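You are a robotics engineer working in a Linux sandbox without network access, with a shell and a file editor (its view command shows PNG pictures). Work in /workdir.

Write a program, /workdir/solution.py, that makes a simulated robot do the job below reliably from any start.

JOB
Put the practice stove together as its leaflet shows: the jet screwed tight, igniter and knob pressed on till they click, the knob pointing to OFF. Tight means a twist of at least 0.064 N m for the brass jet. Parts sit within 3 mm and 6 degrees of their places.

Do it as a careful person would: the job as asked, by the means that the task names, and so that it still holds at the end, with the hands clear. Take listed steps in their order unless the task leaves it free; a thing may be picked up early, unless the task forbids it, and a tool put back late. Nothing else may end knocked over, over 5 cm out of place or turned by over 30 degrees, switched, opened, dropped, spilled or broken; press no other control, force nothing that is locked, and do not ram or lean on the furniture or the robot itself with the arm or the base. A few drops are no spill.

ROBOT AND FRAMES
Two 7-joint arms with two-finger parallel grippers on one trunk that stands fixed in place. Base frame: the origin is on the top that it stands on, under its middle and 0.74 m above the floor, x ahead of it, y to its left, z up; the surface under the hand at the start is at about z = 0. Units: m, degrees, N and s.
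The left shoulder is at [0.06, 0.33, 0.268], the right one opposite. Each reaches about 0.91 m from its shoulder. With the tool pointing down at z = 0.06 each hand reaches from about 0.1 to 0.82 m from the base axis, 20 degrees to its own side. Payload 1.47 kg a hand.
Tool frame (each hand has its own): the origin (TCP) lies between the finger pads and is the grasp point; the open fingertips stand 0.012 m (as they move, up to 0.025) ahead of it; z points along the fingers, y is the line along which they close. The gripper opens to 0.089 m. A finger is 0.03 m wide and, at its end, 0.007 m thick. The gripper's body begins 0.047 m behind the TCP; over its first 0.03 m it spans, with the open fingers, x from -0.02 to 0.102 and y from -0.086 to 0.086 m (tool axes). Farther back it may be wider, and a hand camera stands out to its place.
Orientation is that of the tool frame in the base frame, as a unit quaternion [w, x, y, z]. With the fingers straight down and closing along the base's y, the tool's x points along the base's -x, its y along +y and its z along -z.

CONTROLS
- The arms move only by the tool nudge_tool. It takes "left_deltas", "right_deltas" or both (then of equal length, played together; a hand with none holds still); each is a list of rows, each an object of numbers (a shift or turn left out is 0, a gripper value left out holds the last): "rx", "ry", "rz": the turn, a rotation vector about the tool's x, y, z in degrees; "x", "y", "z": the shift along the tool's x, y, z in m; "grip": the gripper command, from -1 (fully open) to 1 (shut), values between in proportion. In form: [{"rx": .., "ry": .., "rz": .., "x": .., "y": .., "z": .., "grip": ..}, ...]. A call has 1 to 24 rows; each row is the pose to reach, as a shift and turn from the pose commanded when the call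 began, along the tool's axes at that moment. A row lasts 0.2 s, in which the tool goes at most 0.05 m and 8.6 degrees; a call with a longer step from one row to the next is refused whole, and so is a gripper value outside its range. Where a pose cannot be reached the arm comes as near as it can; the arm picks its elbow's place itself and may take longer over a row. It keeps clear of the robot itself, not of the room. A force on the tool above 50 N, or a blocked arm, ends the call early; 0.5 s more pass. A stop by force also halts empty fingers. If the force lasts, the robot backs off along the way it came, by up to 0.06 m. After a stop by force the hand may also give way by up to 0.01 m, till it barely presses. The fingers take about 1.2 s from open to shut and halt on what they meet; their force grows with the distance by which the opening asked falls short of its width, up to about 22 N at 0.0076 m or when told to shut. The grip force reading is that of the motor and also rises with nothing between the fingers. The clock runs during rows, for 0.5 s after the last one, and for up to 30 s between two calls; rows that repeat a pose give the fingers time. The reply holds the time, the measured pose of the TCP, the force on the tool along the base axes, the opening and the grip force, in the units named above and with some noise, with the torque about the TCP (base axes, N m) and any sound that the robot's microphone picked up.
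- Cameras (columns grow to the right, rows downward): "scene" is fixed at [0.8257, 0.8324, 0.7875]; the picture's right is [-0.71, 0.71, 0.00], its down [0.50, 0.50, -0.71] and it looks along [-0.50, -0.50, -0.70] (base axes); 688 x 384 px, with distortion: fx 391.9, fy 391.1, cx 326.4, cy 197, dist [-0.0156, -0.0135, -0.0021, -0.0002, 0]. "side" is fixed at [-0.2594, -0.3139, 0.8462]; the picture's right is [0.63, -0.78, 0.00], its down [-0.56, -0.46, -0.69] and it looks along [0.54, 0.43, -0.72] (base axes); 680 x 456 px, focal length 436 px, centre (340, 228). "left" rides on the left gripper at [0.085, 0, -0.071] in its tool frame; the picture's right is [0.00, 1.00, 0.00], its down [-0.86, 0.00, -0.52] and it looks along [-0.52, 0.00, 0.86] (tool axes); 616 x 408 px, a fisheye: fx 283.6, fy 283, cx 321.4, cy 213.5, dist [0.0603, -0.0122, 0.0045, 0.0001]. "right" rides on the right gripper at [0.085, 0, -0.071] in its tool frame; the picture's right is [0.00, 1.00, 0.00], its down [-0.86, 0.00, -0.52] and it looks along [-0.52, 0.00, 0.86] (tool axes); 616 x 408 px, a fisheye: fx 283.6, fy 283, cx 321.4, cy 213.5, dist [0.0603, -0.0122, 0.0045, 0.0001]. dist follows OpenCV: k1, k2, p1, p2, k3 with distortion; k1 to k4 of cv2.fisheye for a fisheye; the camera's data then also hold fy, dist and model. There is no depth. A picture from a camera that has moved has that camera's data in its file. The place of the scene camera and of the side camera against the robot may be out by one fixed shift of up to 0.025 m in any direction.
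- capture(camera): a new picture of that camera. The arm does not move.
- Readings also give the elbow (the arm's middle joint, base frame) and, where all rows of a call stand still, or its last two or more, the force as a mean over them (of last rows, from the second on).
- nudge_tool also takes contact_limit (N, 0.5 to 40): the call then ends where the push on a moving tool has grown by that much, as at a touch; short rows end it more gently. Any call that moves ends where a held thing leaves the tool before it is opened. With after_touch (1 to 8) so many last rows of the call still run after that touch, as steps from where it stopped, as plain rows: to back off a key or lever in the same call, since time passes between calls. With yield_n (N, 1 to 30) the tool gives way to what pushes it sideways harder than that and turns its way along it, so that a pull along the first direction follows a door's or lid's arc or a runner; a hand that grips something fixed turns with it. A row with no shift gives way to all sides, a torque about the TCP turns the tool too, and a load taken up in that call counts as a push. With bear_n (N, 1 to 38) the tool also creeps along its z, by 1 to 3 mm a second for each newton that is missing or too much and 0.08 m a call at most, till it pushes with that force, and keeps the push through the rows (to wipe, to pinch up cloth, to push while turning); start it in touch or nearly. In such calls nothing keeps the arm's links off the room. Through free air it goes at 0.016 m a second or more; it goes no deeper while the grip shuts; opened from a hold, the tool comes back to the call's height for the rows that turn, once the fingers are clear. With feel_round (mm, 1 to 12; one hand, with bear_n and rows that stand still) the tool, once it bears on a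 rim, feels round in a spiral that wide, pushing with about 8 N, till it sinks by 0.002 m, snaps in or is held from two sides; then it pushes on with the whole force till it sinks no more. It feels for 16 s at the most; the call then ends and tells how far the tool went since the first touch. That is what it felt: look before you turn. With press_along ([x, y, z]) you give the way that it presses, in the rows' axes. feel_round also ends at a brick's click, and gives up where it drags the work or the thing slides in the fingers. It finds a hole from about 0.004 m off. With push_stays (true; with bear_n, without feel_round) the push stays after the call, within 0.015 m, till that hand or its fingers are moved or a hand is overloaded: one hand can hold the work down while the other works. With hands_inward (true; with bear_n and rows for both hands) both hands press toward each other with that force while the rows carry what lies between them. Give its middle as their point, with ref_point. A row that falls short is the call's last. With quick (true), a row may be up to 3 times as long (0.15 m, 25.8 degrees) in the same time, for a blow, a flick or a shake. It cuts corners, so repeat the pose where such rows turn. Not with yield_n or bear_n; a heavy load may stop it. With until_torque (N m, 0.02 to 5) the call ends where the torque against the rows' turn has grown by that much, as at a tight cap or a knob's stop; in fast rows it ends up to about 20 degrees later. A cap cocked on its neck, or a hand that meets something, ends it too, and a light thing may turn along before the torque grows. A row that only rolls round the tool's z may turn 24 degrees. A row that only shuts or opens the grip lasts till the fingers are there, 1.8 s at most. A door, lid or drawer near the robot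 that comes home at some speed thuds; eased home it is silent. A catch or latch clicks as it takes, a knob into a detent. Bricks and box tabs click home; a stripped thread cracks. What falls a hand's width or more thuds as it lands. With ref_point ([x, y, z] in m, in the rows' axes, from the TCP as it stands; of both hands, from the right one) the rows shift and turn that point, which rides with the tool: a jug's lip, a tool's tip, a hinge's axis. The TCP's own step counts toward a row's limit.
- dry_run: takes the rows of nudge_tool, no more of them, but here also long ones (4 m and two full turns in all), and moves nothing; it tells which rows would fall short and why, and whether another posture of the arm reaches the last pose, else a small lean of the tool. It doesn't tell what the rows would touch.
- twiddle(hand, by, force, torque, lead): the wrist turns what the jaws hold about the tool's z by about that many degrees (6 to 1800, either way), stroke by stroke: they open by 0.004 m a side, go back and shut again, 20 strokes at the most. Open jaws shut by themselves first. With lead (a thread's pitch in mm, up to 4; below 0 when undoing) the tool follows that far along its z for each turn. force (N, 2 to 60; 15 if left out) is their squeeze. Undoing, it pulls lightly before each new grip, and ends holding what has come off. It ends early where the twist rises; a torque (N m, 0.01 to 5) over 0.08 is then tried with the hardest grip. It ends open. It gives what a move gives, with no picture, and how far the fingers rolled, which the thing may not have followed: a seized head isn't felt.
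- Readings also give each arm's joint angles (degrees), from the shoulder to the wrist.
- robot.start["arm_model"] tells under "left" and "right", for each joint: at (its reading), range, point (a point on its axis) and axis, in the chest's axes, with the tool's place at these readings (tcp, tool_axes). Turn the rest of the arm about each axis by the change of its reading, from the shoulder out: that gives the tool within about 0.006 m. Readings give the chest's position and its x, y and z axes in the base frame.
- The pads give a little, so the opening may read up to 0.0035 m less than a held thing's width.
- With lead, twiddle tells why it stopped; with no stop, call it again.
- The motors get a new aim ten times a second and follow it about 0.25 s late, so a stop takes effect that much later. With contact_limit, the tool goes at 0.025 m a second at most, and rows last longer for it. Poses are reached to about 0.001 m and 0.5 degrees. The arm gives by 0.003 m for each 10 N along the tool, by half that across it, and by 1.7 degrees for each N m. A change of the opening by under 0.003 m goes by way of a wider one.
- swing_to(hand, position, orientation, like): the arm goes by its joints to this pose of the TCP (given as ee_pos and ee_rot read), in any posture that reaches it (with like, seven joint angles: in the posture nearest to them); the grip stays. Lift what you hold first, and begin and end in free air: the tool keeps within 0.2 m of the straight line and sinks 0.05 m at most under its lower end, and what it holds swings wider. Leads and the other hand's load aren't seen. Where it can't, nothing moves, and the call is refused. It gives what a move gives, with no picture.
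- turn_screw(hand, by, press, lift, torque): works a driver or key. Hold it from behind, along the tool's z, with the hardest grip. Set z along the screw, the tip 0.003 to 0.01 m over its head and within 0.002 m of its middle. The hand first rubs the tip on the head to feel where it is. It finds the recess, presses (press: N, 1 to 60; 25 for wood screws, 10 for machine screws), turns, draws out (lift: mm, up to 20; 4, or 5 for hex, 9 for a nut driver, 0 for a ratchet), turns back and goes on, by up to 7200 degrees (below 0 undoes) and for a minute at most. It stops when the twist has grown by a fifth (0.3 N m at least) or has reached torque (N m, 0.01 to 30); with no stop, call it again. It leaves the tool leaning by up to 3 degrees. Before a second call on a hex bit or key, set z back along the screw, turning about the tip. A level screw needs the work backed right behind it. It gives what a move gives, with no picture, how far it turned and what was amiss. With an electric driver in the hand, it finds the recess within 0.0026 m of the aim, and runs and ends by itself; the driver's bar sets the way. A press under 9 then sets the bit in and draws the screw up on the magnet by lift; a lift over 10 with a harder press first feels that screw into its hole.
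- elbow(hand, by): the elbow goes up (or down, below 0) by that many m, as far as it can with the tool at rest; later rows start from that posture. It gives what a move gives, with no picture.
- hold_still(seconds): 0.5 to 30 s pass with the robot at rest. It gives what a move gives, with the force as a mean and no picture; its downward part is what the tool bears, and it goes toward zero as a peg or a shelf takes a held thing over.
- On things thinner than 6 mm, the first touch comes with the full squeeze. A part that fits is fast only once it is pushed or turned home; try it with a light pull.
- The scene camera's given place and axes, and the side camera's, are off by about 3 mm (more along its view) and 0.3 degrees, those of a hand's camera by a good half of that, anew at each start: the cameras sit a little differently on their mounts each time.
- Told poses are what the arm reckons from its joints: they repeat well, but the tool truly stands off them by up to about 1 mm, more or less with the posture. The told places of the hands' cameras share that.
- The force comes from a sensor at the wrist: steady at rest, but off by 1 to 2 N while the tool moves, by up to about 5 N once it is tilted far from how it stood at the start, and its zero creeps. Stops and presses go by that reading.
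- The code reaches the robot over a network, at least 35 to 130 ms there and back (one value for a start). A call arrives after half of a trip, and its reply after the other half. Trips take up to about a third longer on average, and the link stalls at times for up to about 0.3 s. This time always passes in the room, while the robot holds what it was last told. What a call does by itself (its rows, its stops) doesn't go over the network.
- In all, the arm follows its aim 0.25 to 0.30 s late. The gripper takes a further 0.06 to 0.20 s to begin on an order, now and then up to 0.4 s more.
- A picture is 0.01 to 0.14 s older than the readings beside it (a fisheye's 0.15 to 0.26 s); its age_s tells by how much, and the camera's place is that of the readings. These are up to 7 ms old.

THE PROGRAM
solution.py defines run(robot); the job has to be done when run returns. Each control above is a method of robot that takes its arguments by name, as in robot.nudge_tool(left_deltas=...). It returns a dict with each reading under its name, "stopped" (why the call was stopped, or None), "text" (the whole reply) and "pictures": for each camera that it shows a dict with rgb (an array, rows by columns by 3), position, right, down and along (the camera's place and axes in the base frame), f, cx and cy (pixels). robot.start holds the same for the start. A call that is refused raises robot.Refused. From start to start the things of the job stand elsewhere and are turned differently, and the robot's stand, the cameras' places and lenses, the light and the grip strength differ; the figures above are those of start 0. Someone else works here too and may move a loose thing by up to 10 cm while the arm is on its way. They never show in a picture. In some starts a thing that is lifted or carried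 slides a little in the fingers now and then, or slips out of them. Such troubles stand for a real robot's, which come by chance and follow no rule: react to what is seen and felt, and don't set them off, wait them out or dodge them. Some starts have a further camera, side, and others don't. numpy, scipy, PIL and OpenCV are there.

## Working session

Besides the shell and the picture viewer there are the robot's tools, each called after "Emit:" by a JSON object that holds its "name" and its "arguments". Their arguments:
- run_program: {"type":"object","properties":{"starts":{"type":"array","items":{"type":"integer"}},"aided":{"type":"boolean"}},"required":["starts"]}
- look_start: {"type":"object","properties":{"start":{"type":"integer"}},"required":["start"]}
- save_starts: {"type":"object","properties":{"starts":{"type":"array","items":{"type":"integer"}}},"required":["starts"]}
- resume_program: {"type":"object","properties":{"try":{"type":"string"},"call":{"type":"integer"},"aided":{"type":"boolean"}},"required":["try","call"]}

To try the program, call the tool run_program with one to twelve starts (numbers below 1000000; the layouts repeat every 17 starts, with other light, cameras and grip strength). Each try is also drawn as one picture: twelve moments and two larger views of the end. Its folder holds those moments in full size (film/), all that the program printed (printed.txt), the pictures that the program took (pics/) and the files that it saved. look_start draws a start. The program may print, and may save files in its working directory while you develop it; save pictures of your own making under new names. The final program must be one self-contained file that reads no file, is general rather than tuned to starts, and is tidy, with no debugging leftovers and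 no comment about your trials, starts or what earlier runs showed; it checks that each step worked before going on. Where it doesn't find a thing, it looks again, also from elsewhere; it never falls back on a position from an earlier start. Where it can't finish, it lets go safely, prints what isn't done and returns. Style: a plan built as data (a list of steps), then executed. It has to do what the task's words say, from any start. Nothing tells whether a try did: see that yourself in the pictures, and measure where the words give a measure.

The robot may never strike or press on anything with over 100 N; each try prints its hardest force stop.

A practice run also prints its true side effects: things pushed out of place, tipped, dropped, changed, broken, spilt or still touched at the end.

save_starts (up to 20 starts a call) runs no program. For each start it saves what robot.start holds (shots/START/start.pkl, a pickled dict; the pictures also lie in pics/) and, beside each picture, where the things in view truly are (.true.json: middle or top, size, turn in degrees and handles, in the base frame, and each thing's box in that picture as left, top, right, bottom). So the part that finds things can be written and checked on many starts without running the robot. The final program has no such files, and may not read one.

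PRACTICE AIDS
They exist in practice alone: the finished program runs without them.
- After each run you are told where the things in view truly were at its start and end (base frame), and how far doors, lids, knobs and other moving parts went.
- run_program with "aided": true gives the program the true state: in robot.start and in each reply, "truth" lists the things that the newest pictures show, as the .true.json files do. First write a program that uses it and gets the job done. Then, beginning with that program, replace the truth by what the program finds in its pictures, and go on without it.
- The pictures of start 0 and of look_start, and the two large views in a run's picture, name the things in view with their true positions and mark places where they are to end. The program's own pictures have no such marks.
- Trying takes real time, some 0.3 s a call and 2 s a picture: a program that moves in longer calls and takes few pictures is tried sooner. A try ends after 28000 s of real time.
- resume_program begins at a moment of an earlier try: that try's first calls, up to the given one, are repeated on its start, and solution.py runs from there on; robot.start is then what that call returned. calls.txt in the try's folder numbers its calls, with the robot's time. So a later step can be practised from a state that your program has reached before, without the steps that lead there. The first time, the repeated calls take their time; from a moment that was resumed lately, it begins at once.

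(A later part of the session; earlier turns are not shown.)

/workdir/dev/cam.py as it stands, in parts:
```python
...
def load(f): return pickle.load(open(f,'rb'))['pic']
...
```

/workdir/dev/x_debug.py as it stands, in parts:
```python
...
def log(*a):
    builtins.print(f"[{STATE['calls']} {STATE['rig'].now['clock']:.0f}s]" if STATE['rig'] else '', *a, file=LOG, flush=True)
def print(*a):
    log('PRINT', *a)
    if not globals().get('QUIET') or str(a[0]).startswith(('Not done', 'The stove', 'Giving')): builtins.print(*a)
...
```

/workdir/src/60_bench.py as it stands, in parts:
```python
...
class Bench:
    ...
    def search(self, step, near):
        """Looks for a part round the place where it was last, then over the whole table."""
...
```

Emit:
{"name": "run_program", "arguments": {"starts": [34,35,36,37,38,43,44,45], "aided": true}}

```text
start 34: the program ran to its end; ended at 1445 s after 922 calls; force stops 0; side effects: none; picture: runs/019_start34/film.png
truly, at the start (base frame, m): drip ring middle [0.55, 0.65, 0.007], turned -21.0 degrees; burner cup middle [0.24, 0.412, 0.018], turned -177.0 degrees; brass flame ring middle [0.29, 0.647, 0.009], turned 143.0 degrees; flame ring cover middle [0.119, -0.126, 0.006], turned -128.0 degrees; brass crown middle [0.229, -0.073, 0.011], turned -16.0 degrees; crown cap middle [0.268, -0.251, 0.007], turned 71.0 degrees; pan prong middle [0.384, -0.058, 0.044], turned -178.0 degrees; pan prong middle [0.385, -0.108, 0.044], turned -178.0 degrees; pan prong middle [0.387, -0.158, 0.044], turned -178.0 degrees; pan prong middle [0.389, -0.208, 0.044], turned -178.0 degrees; brass jet middle [0.165, 0.201, 0.008], turned -98.0 degrees; spark igniter middle [0.221, 0.5, 0.017], turned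 177.0 degrees; stove knob middle [0.115, 0.215, 0.014], turned 119.0 degrees; prong holder middle [0.38, -0.134, 0.018], turned -88.0 degrees; practice stove middle [0.32, 0.174, 0.047], turned -90.0 degrees; stove leaflet middle [0.577, 0.271, 0.133], turned -89.0 degrees
truly, at the end (base frame, m): drip ring middle [0.32, 0.23, 0.077], turned 10.0 degrees; burner cup middle [0.328, 0.23, 0.088], turned -91.0 degrees; brass flame ring middle [0.32, 0.23, 0.097], turned 82.0 degrees; flame ring cover middle [0.32, 0.23, 0.106], turned -129.0 degrees; brass crown middle [0.32, 0.23, 0.11], turned -16.0 degrees; crown cap middle [0.32, 0.23, 0.122], turned 77.0 degrees; pan prong middle [0.377, 0.286, 0.106], turned 45.0 degrees; pan prong middle [0.264, 0.287, 0.106], turned 135.0 degrees; pan prong middle [0.377, 0.173, 0.106], turned -45.0 degrees; pan prong middle [0.263, 0.173, 0.106], turned -135.0 degrees; brass jet middle [0.32, 0.23, 0.078], turned -120.0 degrees; spark igniter middle [0.373, 0.23, 0.087], turned -178.0 degrees; stove knob middle [0.32, 0.08, 0.086], turned -90.0 degrees; practice stove middle [0.32, 0.174, 0.047], turned -90.0 degrees; stove leaflet middle [0.577, 0.271, 0.133], turned -89.0 degrees
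burner cup: it slipped out of the fingers
burner cup: it does not go in
burner cup: it slipped out of the fingers
pan prong 4: it does not go in
The stove is put together.

start 35: the program ran to its end; ended at 1271 s after 827 calls; force stops 0; side effects: none; picture: runs/019_start35/film.png
truly, at the start (base frame, m): drip ring middle [0.431, 0.489, 0.007], turned -44.0 degrees; burner cup middle [0.207, 0.36, 0.018], turned 1.0 degrees; brass flame ring middle [0.124, 0.52, 0.009], turned -132.0 degrees; flame ring cover middle [0.167, -0.245, 0.006], turned -89.0 degrees; brass crown middle [0.023, -0.204, 0.011], turned 80.0 degrees; crown cap middle [0.135, -0.405, 0.007], turned 91.0 degrees; pan prong middle [0.42, -0.199, 0.044], turned 173.0 degrees; pan prong middle [0.414, -0.249, 0.044], turned 173.0 degrees; pan prong middle [0.408, -0.298, 0.044], turned 173.0 degrees; pan prong middle [0.403, -0.348, 0.044], turned 173.0 degrees; brass jet middle [-0.004, 0.238, 0.008], turned 53.0 degrees; spark igniter middle [0.35, 0.268, 0.017], turned 172.0 degrees; stove knob middle [0.286, -0.205, 0.014], turned -49.0 degrees; stove leaflet middle [0.504, 0.094, 0.133], turned -92.0 degrees; prong holder middle [0.405, -0.273, 0.018], turned -97.0 degrees; practice stove middle [0.22, 0.074, 0.047], turned -90.0 degrees
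truly, at the end (base frame, m): drip ring middle [0.22, 0.129, 0.077], turned -44.0 degrees; burner cup middle [0.227, 0.13, 0.088], turned -90.0 degrees; brass flame ring middle [0.219, 0.129, 0.097], turned 113.0 degrees; flame ring cover middle [0.22, 0.13, 0.106], turned -90.0 degrees; brass crown middle [0.22, 0.13, 0.11], turned -10.0 degrees; crown cap middle [0.22, 0.129, 0.122], turned -118.0 degrees; pan prong middle [0.164, 0.187, 0.106], turned 135.0 degrees; pan prong middle [0.277, 0.187, 0.106], turned 45.0 degrees; pan prong middle [0.163, 0.073, 0.106], turned -135.0 degrees; pan prong middle [0.277, 0.073, 0.106], turned -45.0 degrees; brass jet middle [0.22, 0.13, 0.078], turned 162.0 degrees; spark igniter middle [0.273, 0.13, 0.087], turned -158.0 degrees; stove knob middle [0.22, -0.02, 0.086], turned -91.0 degrees; prong holder middle [0.404, -0.273, 0.018], turned -97.0 degrees
burner cup: it slipped out of the fingers
burner cup: it slipped out of the fingers
flame ring: it is not where it was
The stove is put together.

start 36: the program ran to its end; ended at 1340 s after 862 calls; force stops 0; side effects: none; picture: runs/019_start36/film.png
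truly, at the start (base frame, m): drip ring middle [0.56, 0.471, 0.007], turned 176.0 degrees; burner cup middle [0.276, 0.32, 0.018], turned 13.0 degrees; brass flame ring middle [0.332, 0.475, 0.009], turned -159.0 degrees; flame ring cover middle [0.323, -0.224, 0.006], turned -121.0 degrees; brass crown middle [0.333, -0.368, 0.011], turned 158.0 degrees; crown cap middle [0.379, -0.467, 0.007], turned 112.0 degrees; pan prong middle [0.478, -0.16, 0.044], turned 177.0 degrees; pan prong middle [0.475, -0.21, 0.044], turned 177.0 degrees; pan prong middle [0.472, -0.26, 0.044], turned 177.0 degrees; pan prong middle [0.469, -0.31, 0.044], turned 177.0 degrees; brass jet middle [0.13, 0.237, 0.008], turned -179.0 degrees; spark igniter middle [0.138, 0.399, 0.017], turned 167.0 degrees; stove knob middle [0.09, -0.231, 0.014], turned 113.0 degrees; practice stove middle [0.32, 0.074, 0.047], turned -90.0 degrees; stove leaflet middle [0.577, 0.1, 0.133], turned -89.0 degrees; prong holder middle [0.468, -0.234, 0.018], turned -93.0 degrees
truly, at the end (base frame, m): drip ring middle [0.32, 0.13, 0.077], turned 146.0 degrees; burner cup middle [0.327, 0.131, 0.088], turned -91.0 degrees; brass flame ring middle [0.319, 0.131, 0.097], turned -153.0 degrees; flame ring cover middle [0.32, 0.13, 0.106], turned -61.0 degrees; brass crown middle [0.32, 0.13, 0.11], turned -172.0 degrees; crown cap middle [0.32, 0.13, 0.122], turned -98.0 degrees; pan prong middle [0.376, 0.187, 0.106], turned 45.0 degrees; pan prong middle [0.263, 0.187, 0.106], turned 135.0 degrees; pan prong middle [0.376, 0.073, 0.106], turned -45.0 degrees; pan prong middle [0.263, 0.073, 0.106], turned -135.0 degrees; brass jet middle [0.32, 0.13, 0.078], turned 120.0 degrees; spark igniter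 middle [0.373, 0.13, 0.087], turned -133.0 degrees; stove knob middle [0.32, -0.02, 0.086], turned -90.0 degrees; prong holder middle [0.467, -0.234, 0.018], turned -93.0 degrees
igniter: the hand finds no way to it
igniter: the hand finds no way to it
igniter: the hand finds no way to it
igniter: the hand finds no way to it
igniter: the hand finds no way to it
igniter: the hand finds no way to it
igniter: neither hand can get at it as it seems to lie
igniter: the hand finds no way to it
igniter: the hand finds no way to it
drip ring: the drip ring does not sit right
flame ring cover: the flame ring cover does not sit right
The stove is put together.

start 37: the program ran to its end; ended at 1046 s after 671 calls; force stops 0; side effects: none; picture: runs/019_start37/film.png
truly, at the start (base frame, m): drip ring middle [0.479, 0.491, 0.007], turned 105.0 degrees; burner cup middle [0.288, 0.356, 0.018], turned -28.0 degrees; brass flame ring middle [0.161, 0.531, 0.009], turned 155.0 degrees; flame ring cover middle [0.316, -0.237, 0.006], turned -1.0 degrees; brass crown middle [0.48, -0.078, 0.011], turned -76.0 degrees; crown cap middle [0.429, -0.431, 0.007], turned -51.0 degrees; pan prong middle [0.476, -0.17, 0.044], turned 180.0 degrees; pan prong middle [0.476, -0.22, 0.044], turned 180.0 degrees; pan prong middle [0.476, -0.27, 0.044], turned 180.0 degrees; pan prong middle [0.476, -0.32, 0.044], turned 180.0 degrees; brass jet middle [0.481, 0.124, 0.008], turned 38.0 degrees; spark igniter middle [0.443, 0.341, 0.017], turned 157.0 degrees; stove knob middle [0.193, -0.307, 0.014], turned -161.0 degrees; practice stove middle [0.32, 0.074, 0.047], turned -90.0 degrees; prong holder middle [0.47, -0.245, 0.018], turned -90.0 degrees; stove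 leaflet middle [0.629, 0.1, 0.133], turned -90.0 degrees
truly, at the end (base frame, m): drip ring middle [0.32, 0.13, 0.077], turned 45.0 degrees; burner cup middle [0.328, 0.13, 0.088], turned -90.0 degrees; brass flame ring middle [0.321, 0.13, 0.097], turned -174.0 degrees; flame ring cover middle [0.32, 0.13, 0.106], turned 131.0 degrees; brass crown middle [0.32, 0.129, 0.11], turned -45.0 degrees; crown cap middle [0.32, 0.13, 0.122], turned 99.0 degrees; pan prong middle [0.377, 0.186, 0.106], turned 45.0 degrees; pan prong middle [0.263, 0.187, 0.107], turned 135.0 degrees; pan prong middle [0.377, 0.073, 0.106], turned -45.0 degrees; pan prong middle [0.263, 0.073, 0.107], turned -135.0 degrees; brass jet middle [0.32, 0.13, 0.078], turned 61.0 degrees; spark igniter middle [0.373, 0.13, 0.087], turned 127.0 degrees; stove knob middle [0.32, -0.02, 0.086], turned -90.0 degrees; prong holder middle [0.469, -0.245, 0.018], turned -90.0 degrees
flame ring cover: it is not where it was
The stove is put together.

start 38: the program ran to its end; ended at 1183 s after 757 calls; force stops 0; side effects: none; picture: runs/019_start38/film.png
truly, at the start (base frame, m): drip ring middle [0.488, 0.512, 0.007], turned 97.0 degrees; burner cup middle [0.306, 0.386, 0.018], turned -156.0 degrees; brass flame ring middle [0.169, 0.551, 0.009], turned 101.0 degrees; flame ring cover middle [0.297, -0.168, 0.006], turned 93.0 degrees; brass crown middle [0.227, -0.372, 0.011], turned 102.0 degrees; crown cap middle [0.147, 0.163, 0.007], turned -163.0 degrees; pan prong middle [0.55, -0.162, 0.044], turned 177.0 degrees; pan prong middle [0.547, -0.212, 0.044], turned 177.0 degrees; pan prong middle [0.544, -0.262, 0.044], turned 177.0 degrees; pan prong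 middle [0.541, -0.312, 0.044], turned 177.0 degrees; brass jet middle [0.139, 0.414, 0.008], turned -172.0 degrees; spark igniter middle [0.164, 0.271, 0.017], turned -160.0 degrees; stove knob middle [0.057, -0.126, 0.014], turned -40.0 degrees; practice stove middle [0.32, 0.074, 0.047], turned -90.0 degrees; stove leaflet middle [0.63, 0.103, 0.133], turned -91.0 degrees; prong holder middle [0.539, -0.237, 0.018], turned -93.0 degrees
truly, at the end (base frame, m): drip ring middle [0.32, 0.13, 0.077], turned 97.0 degrees; burner cup middle [0.327, 0.13, 0.088], turned -90.0 degrees; brass flame ring middle [0.321, 0.13, 0.097], turned 132.0 degrees; flame ring cover middle [0.321, 0.129, 0.106], turned 60.0 degrees; brass crown middle [0.32, 0.13, 0.11], turned -166.0 degrees; crown cap middle [0.32, 0.13, 0.122], turned -162.0 degrees; pan prong middle [0.377, 0.187, 0.106], turned 45.0 degrees; pan prong middle [0.263, 0.187, 0.107], turned 135.0 degrees; pan prong middle [0.377, 0.073, 0.107], turned -45.0 degrees; pan prong middle [0.263, 0.073, 0.106], turned -135.0 degrees; spark igniter middle [0.373, 0.13, 0.087], turned -160.0 degrees; stove knob middle [0.32, -0.02, 0.086], turned -90.0 degrees
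igniter: the fingers did not get down to it
igniter: the fingers did not get down to it
burner cup: it is not where it was
burner cup: it slipped out of the fingers
The stove is put together.

start 43: the program ran to its end; ended at 962 s after 618 calls; force stops 0; side effects: none; picture: runs/019_start43/film.png
truly, at the start (base frame, m): drip ring middle [0.464, 0.519, 0.007], turned -164.0 degrees; burner cup middle [0.276, 0.36, 0.018], turned -14.0 degrees; brass flame ring middle [0.165, 0.484, 0.009], turned 2.0 degrees; flame ring cover middle [0.076, -0.134, 0.006], turned 0.0 degrees; brass crown middle [0.379, -0.17, 0.011], turned -141.0 degrees; crown cap middle [0.302, -0.283, 0.007], turned 114.0 degrees; pan prong middle [0.523, -0.172, 0.044], turned 176.0 degrees; pan prong middle [0.52, -0.222, 0.044], turned 176.0 degrees; pan prong middle [0.517, -0.272, 0.044], turned 176.0 degrees; pan prong middle [0.513, -0.322, 0.044], turned 176.0 degrees; brass jet middle [0.133, 0.198, 0.008], turned -57.0 degrees; spark igniter middle [0.308, 0.273, 0.017], turned 143.0 degrees; stove knob middle [0.175, -0.18, 0.014], turned 9.0 degrees; prong holder middle [0.512, -0.246, 0.018], turned -94.0 degrees; practice stove middle [0.32, 0.074, 0.047], turned -90.0 degrees; stove leaflet middle [0.614, 0.107, 0.133], turned -86.0 degrees
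truly, at the end (base frame, m): drip ring middle [0.32, 0.13, 0.077], turned 105.0 degrees; burner cup middle [0.328, 0.13, 0.088], turned -90.0 degrees; brass flame ring middle [0.32, 0.13, 0.097], turned 32.0 degrees; flame ring cover middle [0.32, 0.13, 0.106], turned 60.0 degrees; brass crown middle [0.32, 0.13, 0.11], turned -81.0 degrees; crown cap middle [0.32, 0.129, 0.122], turned 144.0 degrees; pan prong middle [0.377, 0.187, 0.106], turned 45.0 degrees; pan prong middle [0.263, 0.187, 0.107], turned 135.0 degrees; pan prong middle [0.377, 0.073, 0.106], turned -45.0 degrees; pan prong middle [0.264, 0.073, 0.106], turned -135.0 degrees; spark igniter middle [0.373, 0.13, 0.087], turned 143.0 degrees; stove knob middle [0.32, -0.02, 0.086], turned -90.0 degrees; prong holder middle [0.511, -0.246, 0.018], turned -94.0 degrees
drip ring: the drip ring does not sit right
The stove is put together.

start 44: the program ran to its end; ended at 1003 s after 613 calls; force stops 0; side effects: none; picture: runs/019_start44/film.png
truly, at the start (base frame, m): drip ring middle [0.543, 0.405, 0.007], turned 154.0 degrees; burner cup middle [0.262, 0.228, 0.018], turned -127.0 degrees; brass flame ring middle [0.233, 0.45, 0.009], turned -126.0 degrees; flame ring cover middle [0.353, -0.406, 0.006], turned -147.0 degrees; brass crown middle [0.564, -0.506, 0.011], turned -1.0 degrees; crown cap middle [0.151, -0.039, 0.007], turned 114.0 degrees; pan prong middle [0.52, -0.281, 0.044], turned 180.0 degrees; pan prong middle [0.52, -0.331, 0.044], turned 180.0 degrees; pan prong middle [0.52, -0.381, 0.044], turned 180.0 degrees; pan prong middle [0.519, -0.431, 0.044], turned 180.0 degrees; brass jet middle [0.353, 0.332, 0.008], turned -153.0 degrees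; spark igniter middle [0.426, 0.18, 0.017], turned 46.0 degrees; stove knob middle [0.41, -0.261, 0.014], turned -175.0 degrees; stove leaflet middle [0.602, -0.017, 0.133], turned -83.0 degrees; practice stove middle [0.32, -0.026, 0.047], turned -90.0 degrees; prong holder middle [0.513, -0.356, 0.018], turned -90.0 degrees
truly, at the end (base frame, m): drip ring middle [0.32, 0.03, 0.077], turned 56.0 degrees; burner cup middle [0.327, 0.03, 0.088], turned -90.0 degrees; brass flame ring middle [0.319, 0.029, 0.097], turned 113.0 degrees; flame ring cover middle [0.32, 0.03, 0.106], turned -87.0 degrees; brass crown middle [0.32, 0.03, 0.11], turned 29.0 degrees; crown cap middle [0.32, 0.03, 0.122], turned 115.0 degrees; pan prong middle [0.377, 0.086, 0.106], turned 45.0 degrees; pan prong middle [0.263, 0.086, 0.106], turned 135.0 degrees; pan prong middle [0.376, -0.027, 0.106], turned -45.0 degrees; pan prong middle [0.263, -0.027, 0.106], turned -135.0 degrees; brass jet middle [0.32, 0.03, 0.078], turned 120.0 degrees; spark igniter middle [0.373, 0.03, 0.087], turned 16.0 degrees; stove knob middle [0.32, -0.12, 0.086], turned -89.0 degrees; prong holder middle [0.512, -0.356, 0.018], turned -90.0 degrees
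drip ring: it slipped out of the fingers
drip ring: the drip ring does not sit right
The stove is put together.

start 45: the program ran to its end; ended at 1097 s after 681 calls; force stops 0; side effects: none; picture: runs/019_start45/film.png
truly, at the start (base frame, m): drip ring middle [0.577, 0.613, 0.007], turned 92.0 degrees; burner cup middle [0.062, 0.504, 0.018], turned 107.0 degrees; brass flame ring middle [0.337, 0.481, 0.009], turned 82.0 degrees; flame ring cover middle [0.253, -0.068, 0.006], turned 13.0 degrees; brass crown middle [0.459, -0.303, 0.011], turned -64.0 degrees; crown cap middle [0.144, -0.142, 0.007], turned 148.0 degrees; pan prong middle [0.529, -0.072, 0.044], turned 168.0 degrees; pan prong middle [0.518, -0.121, 0.044], turned 168.0 degrees; pan prong middle [0.507, -0.17, 0.044], turned 168.0 degrees; pan prong middle [0.496, -0.219, 0.044], turned 168.0 degrees; brass jet middle [0.129, 0.152, 0.008], turned -3.0 degrees; spark igniter middle [0.415, 0.372, 0.017], turned -141.0 degrees; stove knob middle [0.109, 0.039, 0.014], turned 70.0 degrees; prong holder middle [0.506, -0.144, 0.018], turned -102.0 degrees; practice stove middle [0.32, 0.174, 0.047], turned -90.0 degrees; stove leaflet middle [0.588, 0.227, 0.133], turned -90.0 degrees
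truly, at the end (base frame, m): drip ring middle [0.32, 0.229, 0.077], turned 92.0 degrees; burner cup middle [0.327, 0.229, 0.088], turned -90.0 degrees; brass flame ring middle [0.32, 0.228, 0.097], turned 58.0 degrees; flame ring cover middle [0.32, 0.228, 0.106], turned 25.0 degrees; brass crown middle [0.32, 0.23, 0.11], turned 56.0 degrees; crown cap middle [0.321, 0.23, 0.122], turned -121.0 degrees; pan prong middle [0.377, 0.286, 0.106], turned 45.0 degrees; pan prong middle [0.377, 0.174, 0.106], turned -45.0 degrees; pan prong middle [0.263, 0.287, 0.106], turned 135.0 degrees; pan prong middle [0.264, 0.173, 0.106], turned -135.0 degrees; brass jet middle [0.32, 0.23, 0.078], turned 0.0 degrees; spark igniter middle [0.373, 0.23, 0.087], turned -175.0 degrees; stove knob middle [0.32, 0.08, 0.086], turned -90.0 degrees; practice stove middle [0.32, 0.174, 0.047], turned -90.0 degrees; stove leaflet middle [0.588, 0.227, 0.133], turned -90.0 degrees
burner cup: it slipped out of the fingers
flame ring cover: it is not where it was
The stove is put together.
```

```bash
cd /workdir/runs; for s in 34 35 36 37 38 43 44 45; do tail -1 019_start$s/log.txt; done; for s in 34 35 45; do echo "--- $s"; sed -n '/===== burner cup/,/===== flame ring real/p' 019_start$s/log.txt | cut -c1-210; done
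```

```text
[922 1445s] end, real 2121 cpu 104 MB 392
[826 1271s] end, real 1666 cpu 130 MB 393
[854 1340s] end, real 1863 cpu 118 MB 391
[671 1046s] end, real 1386 cpu 73 MB 392
[757 1183s] end, real 1592 cpu 88 MB 391
[618 962s] end, real 1223 cpu 61 MB 391
[613 1003s] end, real 1359 cpu 72 MB 392
[681 1097s] end, real 1474 cpu 76 MB 391
--- 34
[230 390s] ===== burner cup real 480
[248 409s]   guesses 037 0.10 ['0.94t', '0.94t', '0.92t', '0.92t', '0.90t'] | truth-est [ -3.   77.4 -78.6] tilt 0 vs 86.0
[248 409s]  RECOGNISE 037_burner-cup_close_in 3 [246.9 418.   17.8] True 0.26/750 max 0.91 | truth-est [0.1 1.2 0.9] tilt 0 vs 0.3
[248 409s]  plan left spot [360. 460.   0.] from [239.6 417.6  -0.6] q [-28. -32.   0. 166.   2.  62.   4.] [-20.  -7.   0. 143.  -6.  58. -17.] lean 15
[255 424s]  refine 040_burner-cup_pick True 0.55/411 | truth-est [-0.1  1.3  0.9] tilt 0 vs 0.3
[260 429s]  grip 041_burner-cup_pick 0.61/392 max 0.71 open 27.2 moved [ 0.8  0.8 -1.2] [ 0.7 -0.4  0.6] | truth-est [-1.6  0.  -0.5] tilt 0 vs 0.6
[264 433s]  grip 042_burner-cup_bring 0.68/389 max 0.68 open 27.2 moved [-0.9  0.1  0.7] [ 0.   0.2 -0. ] | truth-est [0.5 0.8 0. ] tilt 0 vs 0.4
[268 440s]     nudge_tool {'contact_limit': 3} stopped in row 18 (left hand): the force on the tool changed by as much as was asked; the  []
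[281 457s]   guesses 043 0.10 ['0.85t', '0.84t', '0.83t', '0.79t', '0.79t'] | truth-est [-7.9 -3.6  4.8] tilt 0 vs 163.0
[281 457s]  RECOGNISE 043_burner-cup_close_in 3 [356.5 454.   17.8] True 0.25/1047 max 0.95 | truth-est [0.3 0.5 1. ] tilt 0 vs 0.2
[281 457s]  plan left seat from [360.2 460.5  -0.7] q [ -23.  -15.    0.  156.    0.   40. -114.] [ 21. -36.   0. 157.   0.  60.  51.] lean 0
[287 468s]  refine 046_burner-cup_pick True 0.77/470 | truth-est [0.2 0.4 1. ] tilt 0 vs 0.2
[290 472s]   DROP at [359.7 460.1 102.9] open 0.0 
[290 472s] PRINT burner cup: it slipped out of the fingers
[302 487s]   guesses 047 0.10 ['0.85t', '0.83t', '0.82t', '0.81t', '0.81t'] | truth-est [-0.3 -8.8  5.3] tilt 0 vs 164.9
[302 487s]  RECOGNISE 047_burner-cup_close_in 3 [356.4 454.4  30. ] True 0.27/990 max 0.92 | truth-est [-0.3  0.9  0.2] tilt 0 vs 0.0
[302 487s]  plan left seat from [357.3 458.4   0. ] q [-23. -16.   0. 156.   0.  40.  71.] [  21.  -36.    0.  157.    0.   60. -129.] lean 0
[308 498s]  refine 050_burner-cup_pick True 0.84/410 | truth-est [-0.5  0.2  0.2] tilt 0 vs 0.0
[313 503s]  grip 051_burner-cup_pick 0.87/390 max 0.88 open 27.5 moved [ 0.7 -0.1 -0.4] [ 0.2 -0.2 -0.8] | truth-est [-0.5 -0.1  0.1] tilt 0 vs 0.3
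[319 512s]  grip 052_burner-cup_bring 0.66/381 max 0.67 open 27.2 moved [ 0.1 -0.7  1.1] [0.2 0.4 0.7] | truth-est [0.2 1.9 0.1] tilt 0 vs 0.5
[319 512s]  stove 1.00/116 [319.9 229.2] -0.12
[323 517s]     nudge_tool {'contact_limit': 3} stopped in row 7 (left hand): the force on the tool changed by as much as was asked; the c []
[324 520s]     nudge_tool {'bear_n': 5.0, 'feel_round': 5} stopped in row 2 (left hand): it sank and bears again, or is held from two sides; the comm ['the left tool went since the first touch: [-0.0015, 0.001,
[324 520s]  insert False [-0.3  0.8 17.9]
[328 525s]  grip 053_burner-cup_bring 0.48/398 max 0.63 open 26.5 moved [ 0.5 -0.  -2.6] [  0.3 -17.2   2.1] | truth-est [0.6 2.9 0.5] tilt 19 vs 16.8
[328 525s]  stove 0.97/116 [319.7 229.2] -0.12
[333 531s]     nudge_tool {'contact_limit': 3} stopped in row 8 (left hand): the force on the tool changed by as much as was asked; the c []
[334 535s]     nudge_tool {'bear_n': 5.0, 'feel_round': 5} stopped in row 2 (left hand): it sank and bears again, or is held from two sides; the comm ['the left tool went since the first touch: [-0.0025, -0.000
[334 535s]  insert False [-1.4 -0.9 16.3]
[338 540s]  grip 054_burner-cup_bring 0.51/409 max 0.76 open 26.5 moved [-0.2  0.3 -2. ] [ -0.  -13.2   0.9] | truth-est [0.6 2.6 0.4] tilt 31 vs 29.6
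[338 540s]  stove 0.99/116 [319.7 229.3] -0.14
[344 547s]     nudge_tool {'contact_limit': 3} stopped in row 7 (left hand): the force on the tool changed by as much as was asked; the c []
[345 552s]     nudge_tool {'bear_n': 5.0, 'feel_round': 5} stopped in row 2 (left hand): it sank and bears again, or is held from two sides; the comm ['the left tool went since the first touch: [-0.0014, 0.0006
[345 552s]  insert False [ 0.3  0.3 19.4]
[346 555s] PRINT burner cup: it does not go in
[353 565s]  grip 055_burner-cup_bring 0.62/421 max 0.62 open 26.5 moved [-1.5  0.5 -1.3] [ -0.2 -10.1  -2.1] | truth-est [1.5 0.3 0.9] tilt 41 vs 40.0
[360 576s]     nudge_tool {'contact_limit': 3} stopped in row 18 (left hand): the force on the tool changed by as much as was asked; the  []
[376 596s]   guesses 056 0.10 ['0.84t', '0.83t', '0.83t', '0.79t', '0.79t'] | truth-est [-5.8 -3.9  4.8] tilt 0 vs 163.4
[376 596s]  RECOGNISE 056_burner-cup_close_in 3 [354.5 452.8  17.8] True 0.25/1024 max 0.94 | truth-est [0.3 0.7 0.2] tilt 0 vs 0.0
[376 596s]  plan left seat from [357.3 459.    0. ] q [-23. -16.   0. 156.   0.  40. -96.] [ 21. -37.   0. 157.   0.  60.  51.] lean 0
[382 607s]  refine 059_burner-cup_pick True 0.84/473 | truth-est [0.1 1.3 0.2] tilt 0 vs 0.0
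[385 611s]   DROP at [357.1 458.5 102.9] open 0.0 
[385 611s] PRINT burner cup: it slipped out of the fingers
[397 626s]   guesses 060 0.10 ['0.85t', '0.83t', '0.82t', '0.79t', '0.78t'] | truth-est [ -5.  -11.1   5.3] tilt 0 vs 169.5
[397 626s]  RECOGNISE 060_burner-cup_close_in 3 [355.6 452.   30. ] True 0.40/1034 max 0.92 | truth-est [-0.2  0.5  1. ] tilt 0 vs 0.4
[397 626s]  plan left seat from [368.2 461.8  -0.7] q [-23. -13.   0. 154.  -0.  40. 131.] [ 21. -37.   0. 157.   0.  60. -69.] lean 0
[403 637s]  refine 063_burner-cup_pick True 0.71/455 | truth-est [-0.9  0.1  1. ] tilt 0 vs 0.4
[408 642s]  grip 064_burner-cup_pick 0.76/437 max 0.76 open 26.8 moved [ 0.8 -0.3 -0.9] [ 0.  -0.7 -0.6] | truth-est [ 0.6 -0.1  0.1] tilt 0 vs 0.4
[414 651s]  grip 065_burner-cup_bring 0.79/440 max 0.80 open 26.8 moved [ 1.3  0.3 -0.2] [-0.1  0.5 -0.3] | truth-est [ 0.2  1.2 -0.5] tilt 0 vs 0.3
[414 651s]  stove 0.99/110 [319.9 229. ] -0.15
[418 658s]     nudge_tool {'contact_limit': 3} stopped in row 19 (left hand): the force on the tool changed by as much as was asked; the  []
[419 659s]  insert True [0.3 0.3 0.4]
[428 670s]  stove 0.99/267 [320.1 229.1] -0.14
[428 670s]  SITS True 0.74/915 key 0.61 [ 0.5  0.5 -0.3] tilt 0.4 yaw -0.8 | truth-est [1.  0.9 0.3] tilt 0 vs 0.0
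[428 670s] ===== flame ring real 883
--- 35
[223 417s] ===== burner cup real 513
[238 441s]   guesses 037 0.10 ['0.84t', '0.81t', '0.80t', '0.79t', '0.79t'] | truth-est [ 4.8 -1.7  5.7] tilt 0 vs 166.6
[238 441s]  RECOGNISE 037_burner-cup_close_in 3 [214.  352.   17.8] True 0.32/1036 max 0.91 | truth-est [0.5 0.7 0.2] tilt 0 vs 0.0
[238 441s]  plan left spot [270. 610.   0.] from [206.6 352.4   0. ] q [  26.  -25.  -25.  161.  165.  -42. -105.] [-98.  22.  55. 120. 156. -49. -59.] lean 0
[245 454s]  refine 040_burner-cup_pick True 0.74/482 | truth-est [0.1 0.3 0.2] tilt 0 vs 0.0
[250 459s]  grip 041_burner-cup_pick 0.81/462 max 0.81 open 27.6 moved [ 0.5  0.9 -0.7] [-0.1 -0.4 -0. ] | truth-est [-0.5  0.4 -0.7] tilt 0 vs 0.5
[261 471s]  grip 042_burner-cup_bring 0.67/459 max 0.68 open 27.6 moved [-0.6 -0.9  0.4] [0.1 0.4 0.2] | truth-est [-0.4  0.7 -0.2] tilt 0 vs 0.2
[265 478s]     nudge_tool {'contact_limit': 3} stopped in row 19 (left hand): the force on the tool changed by as much as was asked; the  []
[281 501s]   guesses 043 0.10 ['0.84t', '0.83t', '0.82t', '0.79t', '0.79t'] | truth-est [-11.3   0.7   5.5] tilt 0 vs 163.5
[281 501s]  RECOGNISE 043_burner-cup_close_in 3 [263.1 610.   17.8] True 0.30/1067 max 0.91 | truth-est [0.1 0.8 0.2] tilt 0 vs 0.0
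[281 501s]  plan left seat from [269.8 609.2   0. ] q [-53. -11.   0. 152.   0.  39. -23.] [ 51. -43.   0. 160.   0.  62. -99.] lean 0
[287 511s]  refine 046_burner-cup_pick True 0.70/415 | truth-est [-0.2  0.6  0.2] tilt 0 vs 0.0
[291 517s]   DROP at [269.8 609.  103.2] open 0.0 
[291 517s] PRINT burner cup: it slipped out of the fingers
[303 534s]   guesses 047 0.10 ['0.84t', '0.84t', '0.83t', '0.79t', '0.79t'] | truth-est [-10.9   2.9   5.7] tilt 0 vs 167.1
[303 534s]  RECOGNISE 047_burner-cup_close_in 3 [263.1 609.5  30. ] True 0.34/1028 max 0.92 | truth-est [0.5 1.7 0.7] tilt 0 vs 0.2
[303 534s]  plan left seat from [269.4 607.7  -0.5] q [-53. -11.   0. 152.  -0.  40. -50.] [  51.  -42.    0.  160.    0.   62. -129.] lean 0
[309 546s]  refine 050_burner-cup_pick True 0.59/417 | truth-est [-0.1  1.8  0.7] tilt 0 vs 0.2
[314 551s]  grip 051_burner-cup_pick 0.78/391 max 0.78 open 28.0 moved [ 0.4  0.8 -0.4] [ 0.  -0.5 -0.4] | truth-est [-0.1  1.3  0.2] tilt 0 vs 0.8
[315 554s]     swing_to {} stopped (left hand): the held thing left the tool; the commanded pose is now the measured  []
[315 554s]   DROP at [320.6 545.6 118.8] open 0.0 stopped (left hand): the held thing left the tool; the comma
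[315 554s] PRINT burner cup: it slipped out of the fingers
[328 570s]   guesses 052 0.10 ['0.83t', '0.82t', '0.80t', '0.79t', '0.79t'] | truth-est [-9.1  7.9  5. ] tilt 0 vs 165.1
[328 570s]  RECOGNISE 052_burner-cup_close_in 3 [288.4 577.8  30. ] True 0.29/999 max 0.92 | truth-est [0.6 1.4 0.3] tilt 0 vs 0.0
[328 570s]  plan left seat from [301.2 570.3   0. ] q [-45. -13.   0. 153.   0.  39. 124.] [ 51. -42.   0. 160.   0.  62.  51.] lean 0
[335 582s]  refine 055_burner-cup_pick True 0.62/475 | truth-est [1.  1.1 0.3] tilt 0 vs 0.0
[340 587s]  grip 056_burner-cup_pick 0.78/451 max 0.78 open 28.0 moved [-0.9 -0.5  0.7] [ 0.2  0.1 -0.2] | truth-est [0.1 0.7 1.2] tilt 0 vs 0.3
[350 598s]  grip 057_burner-cup_bring 0.72/445 max 0.76 open 28.0 moved [0.7 1.2 3.6] [-0.2 -1.7  1.9] | truth-est [-0.3 -0.2 -0.1] tilt 1 vs 1.5
[350 598s]  stove 0.92/142 [219.8 129.9] -0.09
[354 605s]     nudge_tool {'contact_limit': 3} stopped in row 19 (left hand): the force on the tool changed by as much as was asked; the  []
[354 605s]  insert True [-0.1  0.3  0.6]
[363 616s]  stove 0.95/295 [219.6 129.8] -0.08
[363 616s]  SITS True 0.68/917 key 0.56 [-0.2  0.1 -0.3] tilt 0.1 yaw -0.1 | truth-est [0.4 0.2 0.3] tilt 0 vs 0.0
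[363 616s] ===== flame ring real 747
--- 45
[169 310s] ===== burner cup real 353
[187 334s]   guesses 031 0.10 ['0.84t', '0.83t', '0.82t', '0.80t', '0.79t'] | truth-est [-9.2 -0.3  5.1] tilt 0 vs 163.0
[187 334s]  RECOGNISE 031_burner-cup_close_in 3 [ 75.9 505.   17.8] True 0.24/1005 max 0.93 | truth-est [-0.3 -0.7  0.2] tilt 0 vs 0.0
[187 334s]  plan left spot [210. 730.   0.] from [ 68.9 506.8   0. ] q [-11. -37. -55. 160. 141. -51. -76.] [-87.  30.  25. 100. 165. -54.   4.] lean 0
[199 357s]  refine 034_burner-cup_pick True 0.77/471 | truth-est [-0.2 -0.7  0.2] tilt 0 vs 0.0
[204 362s]  grip 035_burner-cup_pick 0.78/453 max 0.78 open 27.2 moved [ 0.6  0.4 -0.4] [-0.  -0.2 -0.1] | truth-est [-0.3 -0.4 -0.3] tilt 0 vs 0.2
[208 367s]     swing_to {}  ['heard: thud']
[208 367s]   DROP at [129.9 681.  175.6] open 9.2 
[208 367s] PRINT burner cup: it slipped out of the fingers
[225 390s]   guesses 036 0.10 ['0.86t', '0.83t', '0.82t', '0.79t', '0.78t'] | truth-est [ -2.2 -17.5   5.6] tilt 0 vs 162.8
[225 390s]  RECOGNISE 036_burner-cup_close_in 3 [104.7 663.   30. ] True 0.26/996 max 0.92 | truth-est [-0.6 -0.3  0.2] tilt 0 vs 0.0
[225 390s]  plan left seat from [100.9 699.1   0. ] q [-84.  -7.   0. 147.   0.  40.  26.] [  21.  -37.    0.  157.    0.   60. -129.] lean 0
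[231 401s]  refine 039_burner-cup_pick True 0.82/404 | truth-est [-0.5 -0.3  0.2] tilt 0 vs 0.0
[236 406s]  grip 040_burner-cup_pick 0.84/386 max 0.85 open 27.6 moved [ 0.2  0.4 -0.3] [ 0.1 -0.2 -0.1] | truth-est [ 0.2 -1.1 -0.5] tilt 0 vs 0.2
[246 418s]  grip 041_burner-cup_bring 0.59/380 max 0.59 open 27.6 moved [-1.6 -0.1  0.3] [0.1 0.2 0.2] | truth-est [ 0.  -0.3  0.1] tilt 0 vs 0.3
[246 418s]  stove 1.00/117 [320.5 230.8] 0.21
[250 426s]     nudge_tool {'contact_limit': 3} stopped in row 19 (left hand): the force on the tool changed by as much as was asked; the  []
[250 426s]  insert True [ 0.1 -0.3  0. ]
[259 436s]  stove 0.96/326 [320.3 230.7] 0.18
[259 436s]  SITS True 0.73/898 key 0.57 [-0.1 -0.2 -0. ] tilt 0.3 yaw 1.0 | truth-est [-0.3 -0.7  0.2] tilt 0 vs 0.0
[259 436s] ===== flame ring real 503
```

```bash
cd /workdir/runs; grep -n -A8 "^CUP" ../v/src_v1/50_things.py | cut -c1-200; for d in 019_*; do echo "$d lifts $(grep -c ' grip .*_pick' $d/log.txt) drops: $(grep 'PRINT.*slipped' $d/log.txt | sed 's/.*PRINT //;s/:.*//' | tr '\n' ',')"; python3 - $d <<'E'
import re,sys,numpy as np
for l in open(sys.argv[1]+'/log.txt'):
    m=re.search(r'grip (\S+) .*open (\S+) moved \[(.*?)\] \[(.*?)\]',l)
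    if m:
        a=np.array(m[3].split(),float); b=np.array(m[4].split(),float)
        if np.linalg.norm(a)>3 or np.linalg.norm(b)>4: print('    ',m[1],m[2],a,b,l.split('|')[1].strip())
E
done; grep -h "slipped" 01[0-8]*/log.txt 01[0-8]*/printed.txt 2>/dev/null | sed 's/.*PRINT //' | sort | uniq -c
```

```text
169:CUP = Part("grey",
170-           [turned((43.7, 0), (43.7, 23.6)), rim(43.7, 23.6, "any"), rim(36.3, 23.6, "any"), rim(13.9, 35.5, "any"),
171-            rim(9.5, 35.5, "dark"), slab((40, 57.6), (8.3, 11.7), (0, 11.8), "any"),
172-            slab((40, 57.6), (-11.7, -8.3), (0, 11.8), "any")],
173-           MM * np.r_[lathe((40, 22), (25, 12), count=12), box((48, 52, 56), (-10, 10), (11,))],
174-           [(43.7, 23.6), (14, 35.5), ((40, 57.6), (-12, 12), (0, 12))],
175-           [Hold(0.0275, 0.018, turns=ANY_TURN[::2]), Hold(0.0275, 0.018, turns=ANY_TURN)], symmetry=360)
176-FLAME_RING = Part("brass", [rim(45.8, 17.2, "any"), rim(30.2, 17.2, "any"), turned((35, 0), (45.8, 6), solid=False)],
177-                  MM * lathe((34, 13), (42, 13), count=12), [(45.8, 17.2)], [Hold(0.019, 0.009, 0.0365, (90, -90))],
019_start34 lifts 18 drops: burner cup,burner cup,
     033_drip-ring_pick 2.0 [-2.2  0.6  3.4] [-1.8 -0.3 -0.9] truth-est [-0.5  0.8  2.1] tilt 2 vs 1.9
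     053_burner-cup_bring 26.5 [ 0.5 -0.  -2.6] [  0.3 -17.2   2.1] truth-est [0.6 2.9 0.5] tilt 19 vs 16.8
     054_burner-cup_bring 26.5 [-0.2  0.3 -2. ] [ -0.  -13.2   0.9] truth-est [0.6 2.6 0.4] tilt 31 vs 29.6
     055_burner-cup_bring 26.5 [-1.5  0.5 -1.3] [ -0.2 -10.1  -2.1] truth-est [1.5 0.3 0.9] tilt 41 vs 40.0
     101_pan-prong-2_bring 10.1 [-1.3  0.9 -2.4] [-0.5 -6.4  0.1] truth-est [-1.9  3.  -2.1] tilt 1 vs 8.8
     132_knob_bring 36.7 [-2.1 -0.5  3.1] [ 0.3 11.6 -0.1] truth-est [-1.6 -1.1  4.3] tilt 0 vs 11.7
     138_knob_bring 12.8 [0.8 0.7 3.8] [ 0.  -0.4  0. ] truth-est [-0.8  1.2 -0.2] tilt 1 vs 1.7
019_start35 lifts 17 drops: burner cup,burner cup,
     057_burner-cup_bring 28.0 [0.7 1.2 3.6] [-0.2 -1.7  1.9] truth-est [-0.3 -0.2 -0.1] tilt 1 vs 1.5
     112_pan-prong-3_bring 10.0 [-0.2 -1.   3.1] [-0.6 -2.1 -0.2] truth-est [ 0.1 -0.   1.8] tilt 2 vs 2.1
     118_pan-prong-4_bring 10.0 [-1.1 -0.2  2.8] [-0.1 -1.4 -0.1] truth-est [-0.8  0.9  0.2] tilt 2 vs 1.4
019_start36 lifts 18 drops: 
     023_igniter_bring 12.7 [-0.3 -0.5  0.1] [ 0.1  7.3 -0. ] truth-est [1.  2.3 0.4] tilt 0 vs 6.9
     042_drip-ring_pick 1.6 [-0.6 -0.   6. ] [-3.4 -0.2 -0.1] truth-est [2.  0.4 1.1] tilt 3 vs 3.4
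     121_pan-prong-4_bring 10.0 [-2.4  0.2  1.6] [-0.1 -7.9 -0. ] truth-est [0.7 0.5 5.1] tilt 0 vs 6.7
019_start37 lifts 15 drops: 
     104_knob_pick 37.7 [-2.1 -0.1  3. ] [ 0.2  3.8 -0.1] truth-est [ 1.9 -2.3  3.2] tilt 0 vs 3.8
     105_knob_bring 37.7 [ 1.7  0.6 -3.2] [ 0.3 -3.9 -0. ] truth-est [-0.6 -1.5  0.4] tilt 0 vs 0.3
019_start38 lifts 15 drops: burner cup,
     109_pan-prong-4_bring 9.9 [-1.3  0.3  4.3] [ 0.2 -3.4 -0. ] truth-est [-0.3  0.3  0.2] tilt 4 vs 3.7
019_start43 lifts 14 drops: 
019_start44 lifts 15 drops: drip ring,
     027_drip-ring_pick 3.6 [-1.7  0.4  2.6] [-1.2 -0.4 -0.6] truth-est [ 0.8 -1.6  1.5] tilt 1 vs 1.0
     108_knob_bring 12.7 [ 0.1 -0.3  3.4] [-0.1 -1.8 -0. ] truth-est [ 0.3  0.6 -0.4] tilt 1 vs 1.9
019_start45 lifts 15 drops: burner cup,
      2 burner cup: the part slipped out of the fingers
      2 flame ring: the part slipped out of the fingers
      2 pan prong 2: the part slipped out of the fingers
      1 trouble the part slipped out of the fingers
```

```bash
cd /workdir/dev; cat > r5.py <<'E'
from off import *
import numpy as np
for run in sys.argv[1:]:
  for f in sorted(glob.glob(f'/workdir/runs/{run}*/[0-9]*_bring.pkl')):
    d=pickle.load(open(f,'rb')); r=d['r']; a=d['arm']
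    print(f.split('/')[-2][-2:],os.path.basename(f)[:-10],'%.1f'%(r[a+'_opening']*1000),r[a+'_gripper_force'],r[a+'_force'],end=' | ')
  print()
E
python3 r5.py 019_start34 019_start35 019_start37
```

```text
34 020_igniter 12.8 27.7 [-0.3, -0.1, 0.1] | 34 024_jet 14.0 28.3 [0.7, -0.2, -0.3] | 34 030_jet 14.0 27.7 [0.3, 0.1, 0.1] | 34 034_drip-ring 2.0 24.1 [0.1, -0.4, -0.2] | 34 042_burner-cup 27.2 28.2 [0.4, -0.2, -1.1] | 34 052_burner-cup 27.2 27.9 [0.6, -0.3, -1.2] | 34 053_burner-cup 26.5 28.3 [0.5, -0.1, -1.4] | 34 054_burner-cup 26.5 28.2 [0.5, -0.3, -1.3] | 34 055_burner-cup 26.5 27.9 [0.3, -0.3, -1.0] | 34 065_burner-cup 26.8 28.0 [0.3, -0.2, -1.0] | 34 071_flame-ring 19.3 27.8 [0.6, -0.2, -1.6] | 34 077_flame-ring-cover 27.2 28.1 [0.6, -0.2, -0.5] | 34 083_crown 38.9 27.4 [0.5, -0.3, -0.7] | 34 089_crown-cap 42.5 27.2 [0.6, -0.1, -0.2] | 34 095_pan-prong-1 10.1 27.9 [0.4, -0.3, -1.5] | 34 101_pan-prong-2 10.1 28.2 [0.2, -0.4, -1.5] | 34 107_pan-prong-3 10.1 28.0 [0.3, -0.7, -0.6] | 34 113_pan-prong-4 10.1 27.9 [0.8, -0.1, -1.5] | 34 114_pan-prong-4 10.1 28.0 [0.7, -0.1, -1.5] | 34 115_pan-prong-4 10.1 28.1 [0.7, 0.0, -1.4] | 34 116_pan-prong-4 10.1 27.7 [0.8, -0.1, -1.4] | 34 117_pan-prong-4 10.1 27.7 [0.9, -0.3, -1.3] | 34 118_pan-prong-4 10.1 28.0 [0.8, -0.2, -1.2] | 34 124_pan-prong-4 10.1 28.0 [0.8, -0.3, -0.8] | 34 132_knob 36.7 27.6 [0.9, -0.4, 0.5] | 34 138_knob 12.8 27.9 [0.8, -0.4, 0.7] | 
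35 020_igniter 12.8 27.8 [0.1, -0.2, 0.3] | 35 024_jet 14.0 28.2 [-0.1, -0.1, -0.2] | 35 030_jet 14.0 28.2 [-0.2, -0.2, -0.2] | 35 034_drip-ring 4.4 25.9 [-0.2, 0.6, -0.7] | 35 042_burner-cup 27.6 28.1 [-0.7, 0.0, -1.7] | 35 057_burner-cup 28.0 27.5 [-0.3, -0.1, -1.6] | 35 070_flame-ring 20.0 27.6 [-0.5, -0.4, -2.2] | 35 076_flame-ring-cover 27.6 28.2 [-0.4, -0.3, -1.4] | 35 082_crown 39.2 27.1 [-0.4, -0.2, -1.3] | 35 088_crown-cap 42.4 26.9 [-0.3, 0.0, -0.8] | 35 094_crown-cap 42.4 26.9 [-0.4, -0.2, -0.8] | 35 100_pan-prong-1 10.0 27.8 [-0.4, 0.0, -1.9] | 35 106_pan-prong-2 10.0 27.5 [-0.6, -0.1, -2.0] | 35 112_pan-prong-3 10.0 27.9 [-0.3, 0.1, -1.6] | 35 118_pan-prong-4 10.0 27.5 [-0.2, 0.0, -1.9] | 35 126_knob 12.8 28.2 [-0.1, -0.2, 0.0] | 
37 020_igniter 12.8 27.9 [0.1, -0.2, 0.2] | 37 024_jet 13.9 28.3 [0.3, -0.2, -0.1] | 37 030_jet 13.9 27.8 [-0.1, -0.1, 0.1] | 37 034_drip-ring 4.3 25.8 [-0.1, -0.1, -0.5] | 37 042_burner-cup 28.1 28.3 [-0.3, 0.0, -0.8] | 37 048_flame-ring 19.7 28.0 [0.0, 0.0, -1.7] | 37 061_flame-ring-cover 27.5 28.2 [0.1, -0.2, -0.6] | 37 067_crown 38.9 27.8 [0.0, -0.3, -0.5] | 37 073_crown-cap 42.9 27.6 [0.3, -0.5, -0.1] | 37 079_pan-prong-1 9.9 28.1 [0.1, -0.3, -1.0] | 37 085_pan-prong-2 9.9 28.0 [0.3, -0.4, -1.2] | 37 091_pan-prong-3 9.9 27.8 [0.2, -0.2, -1.2] | 37 097_pan-prong-4 9.9 28.0 [-0.2, 0.3, -1.5] | 37 105_knob 37.7 27.1 [0.0, -0.1, 0.7] | 37 111_knob 12.8 27.8 [0.1, -0.1, 0.7] | 
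```

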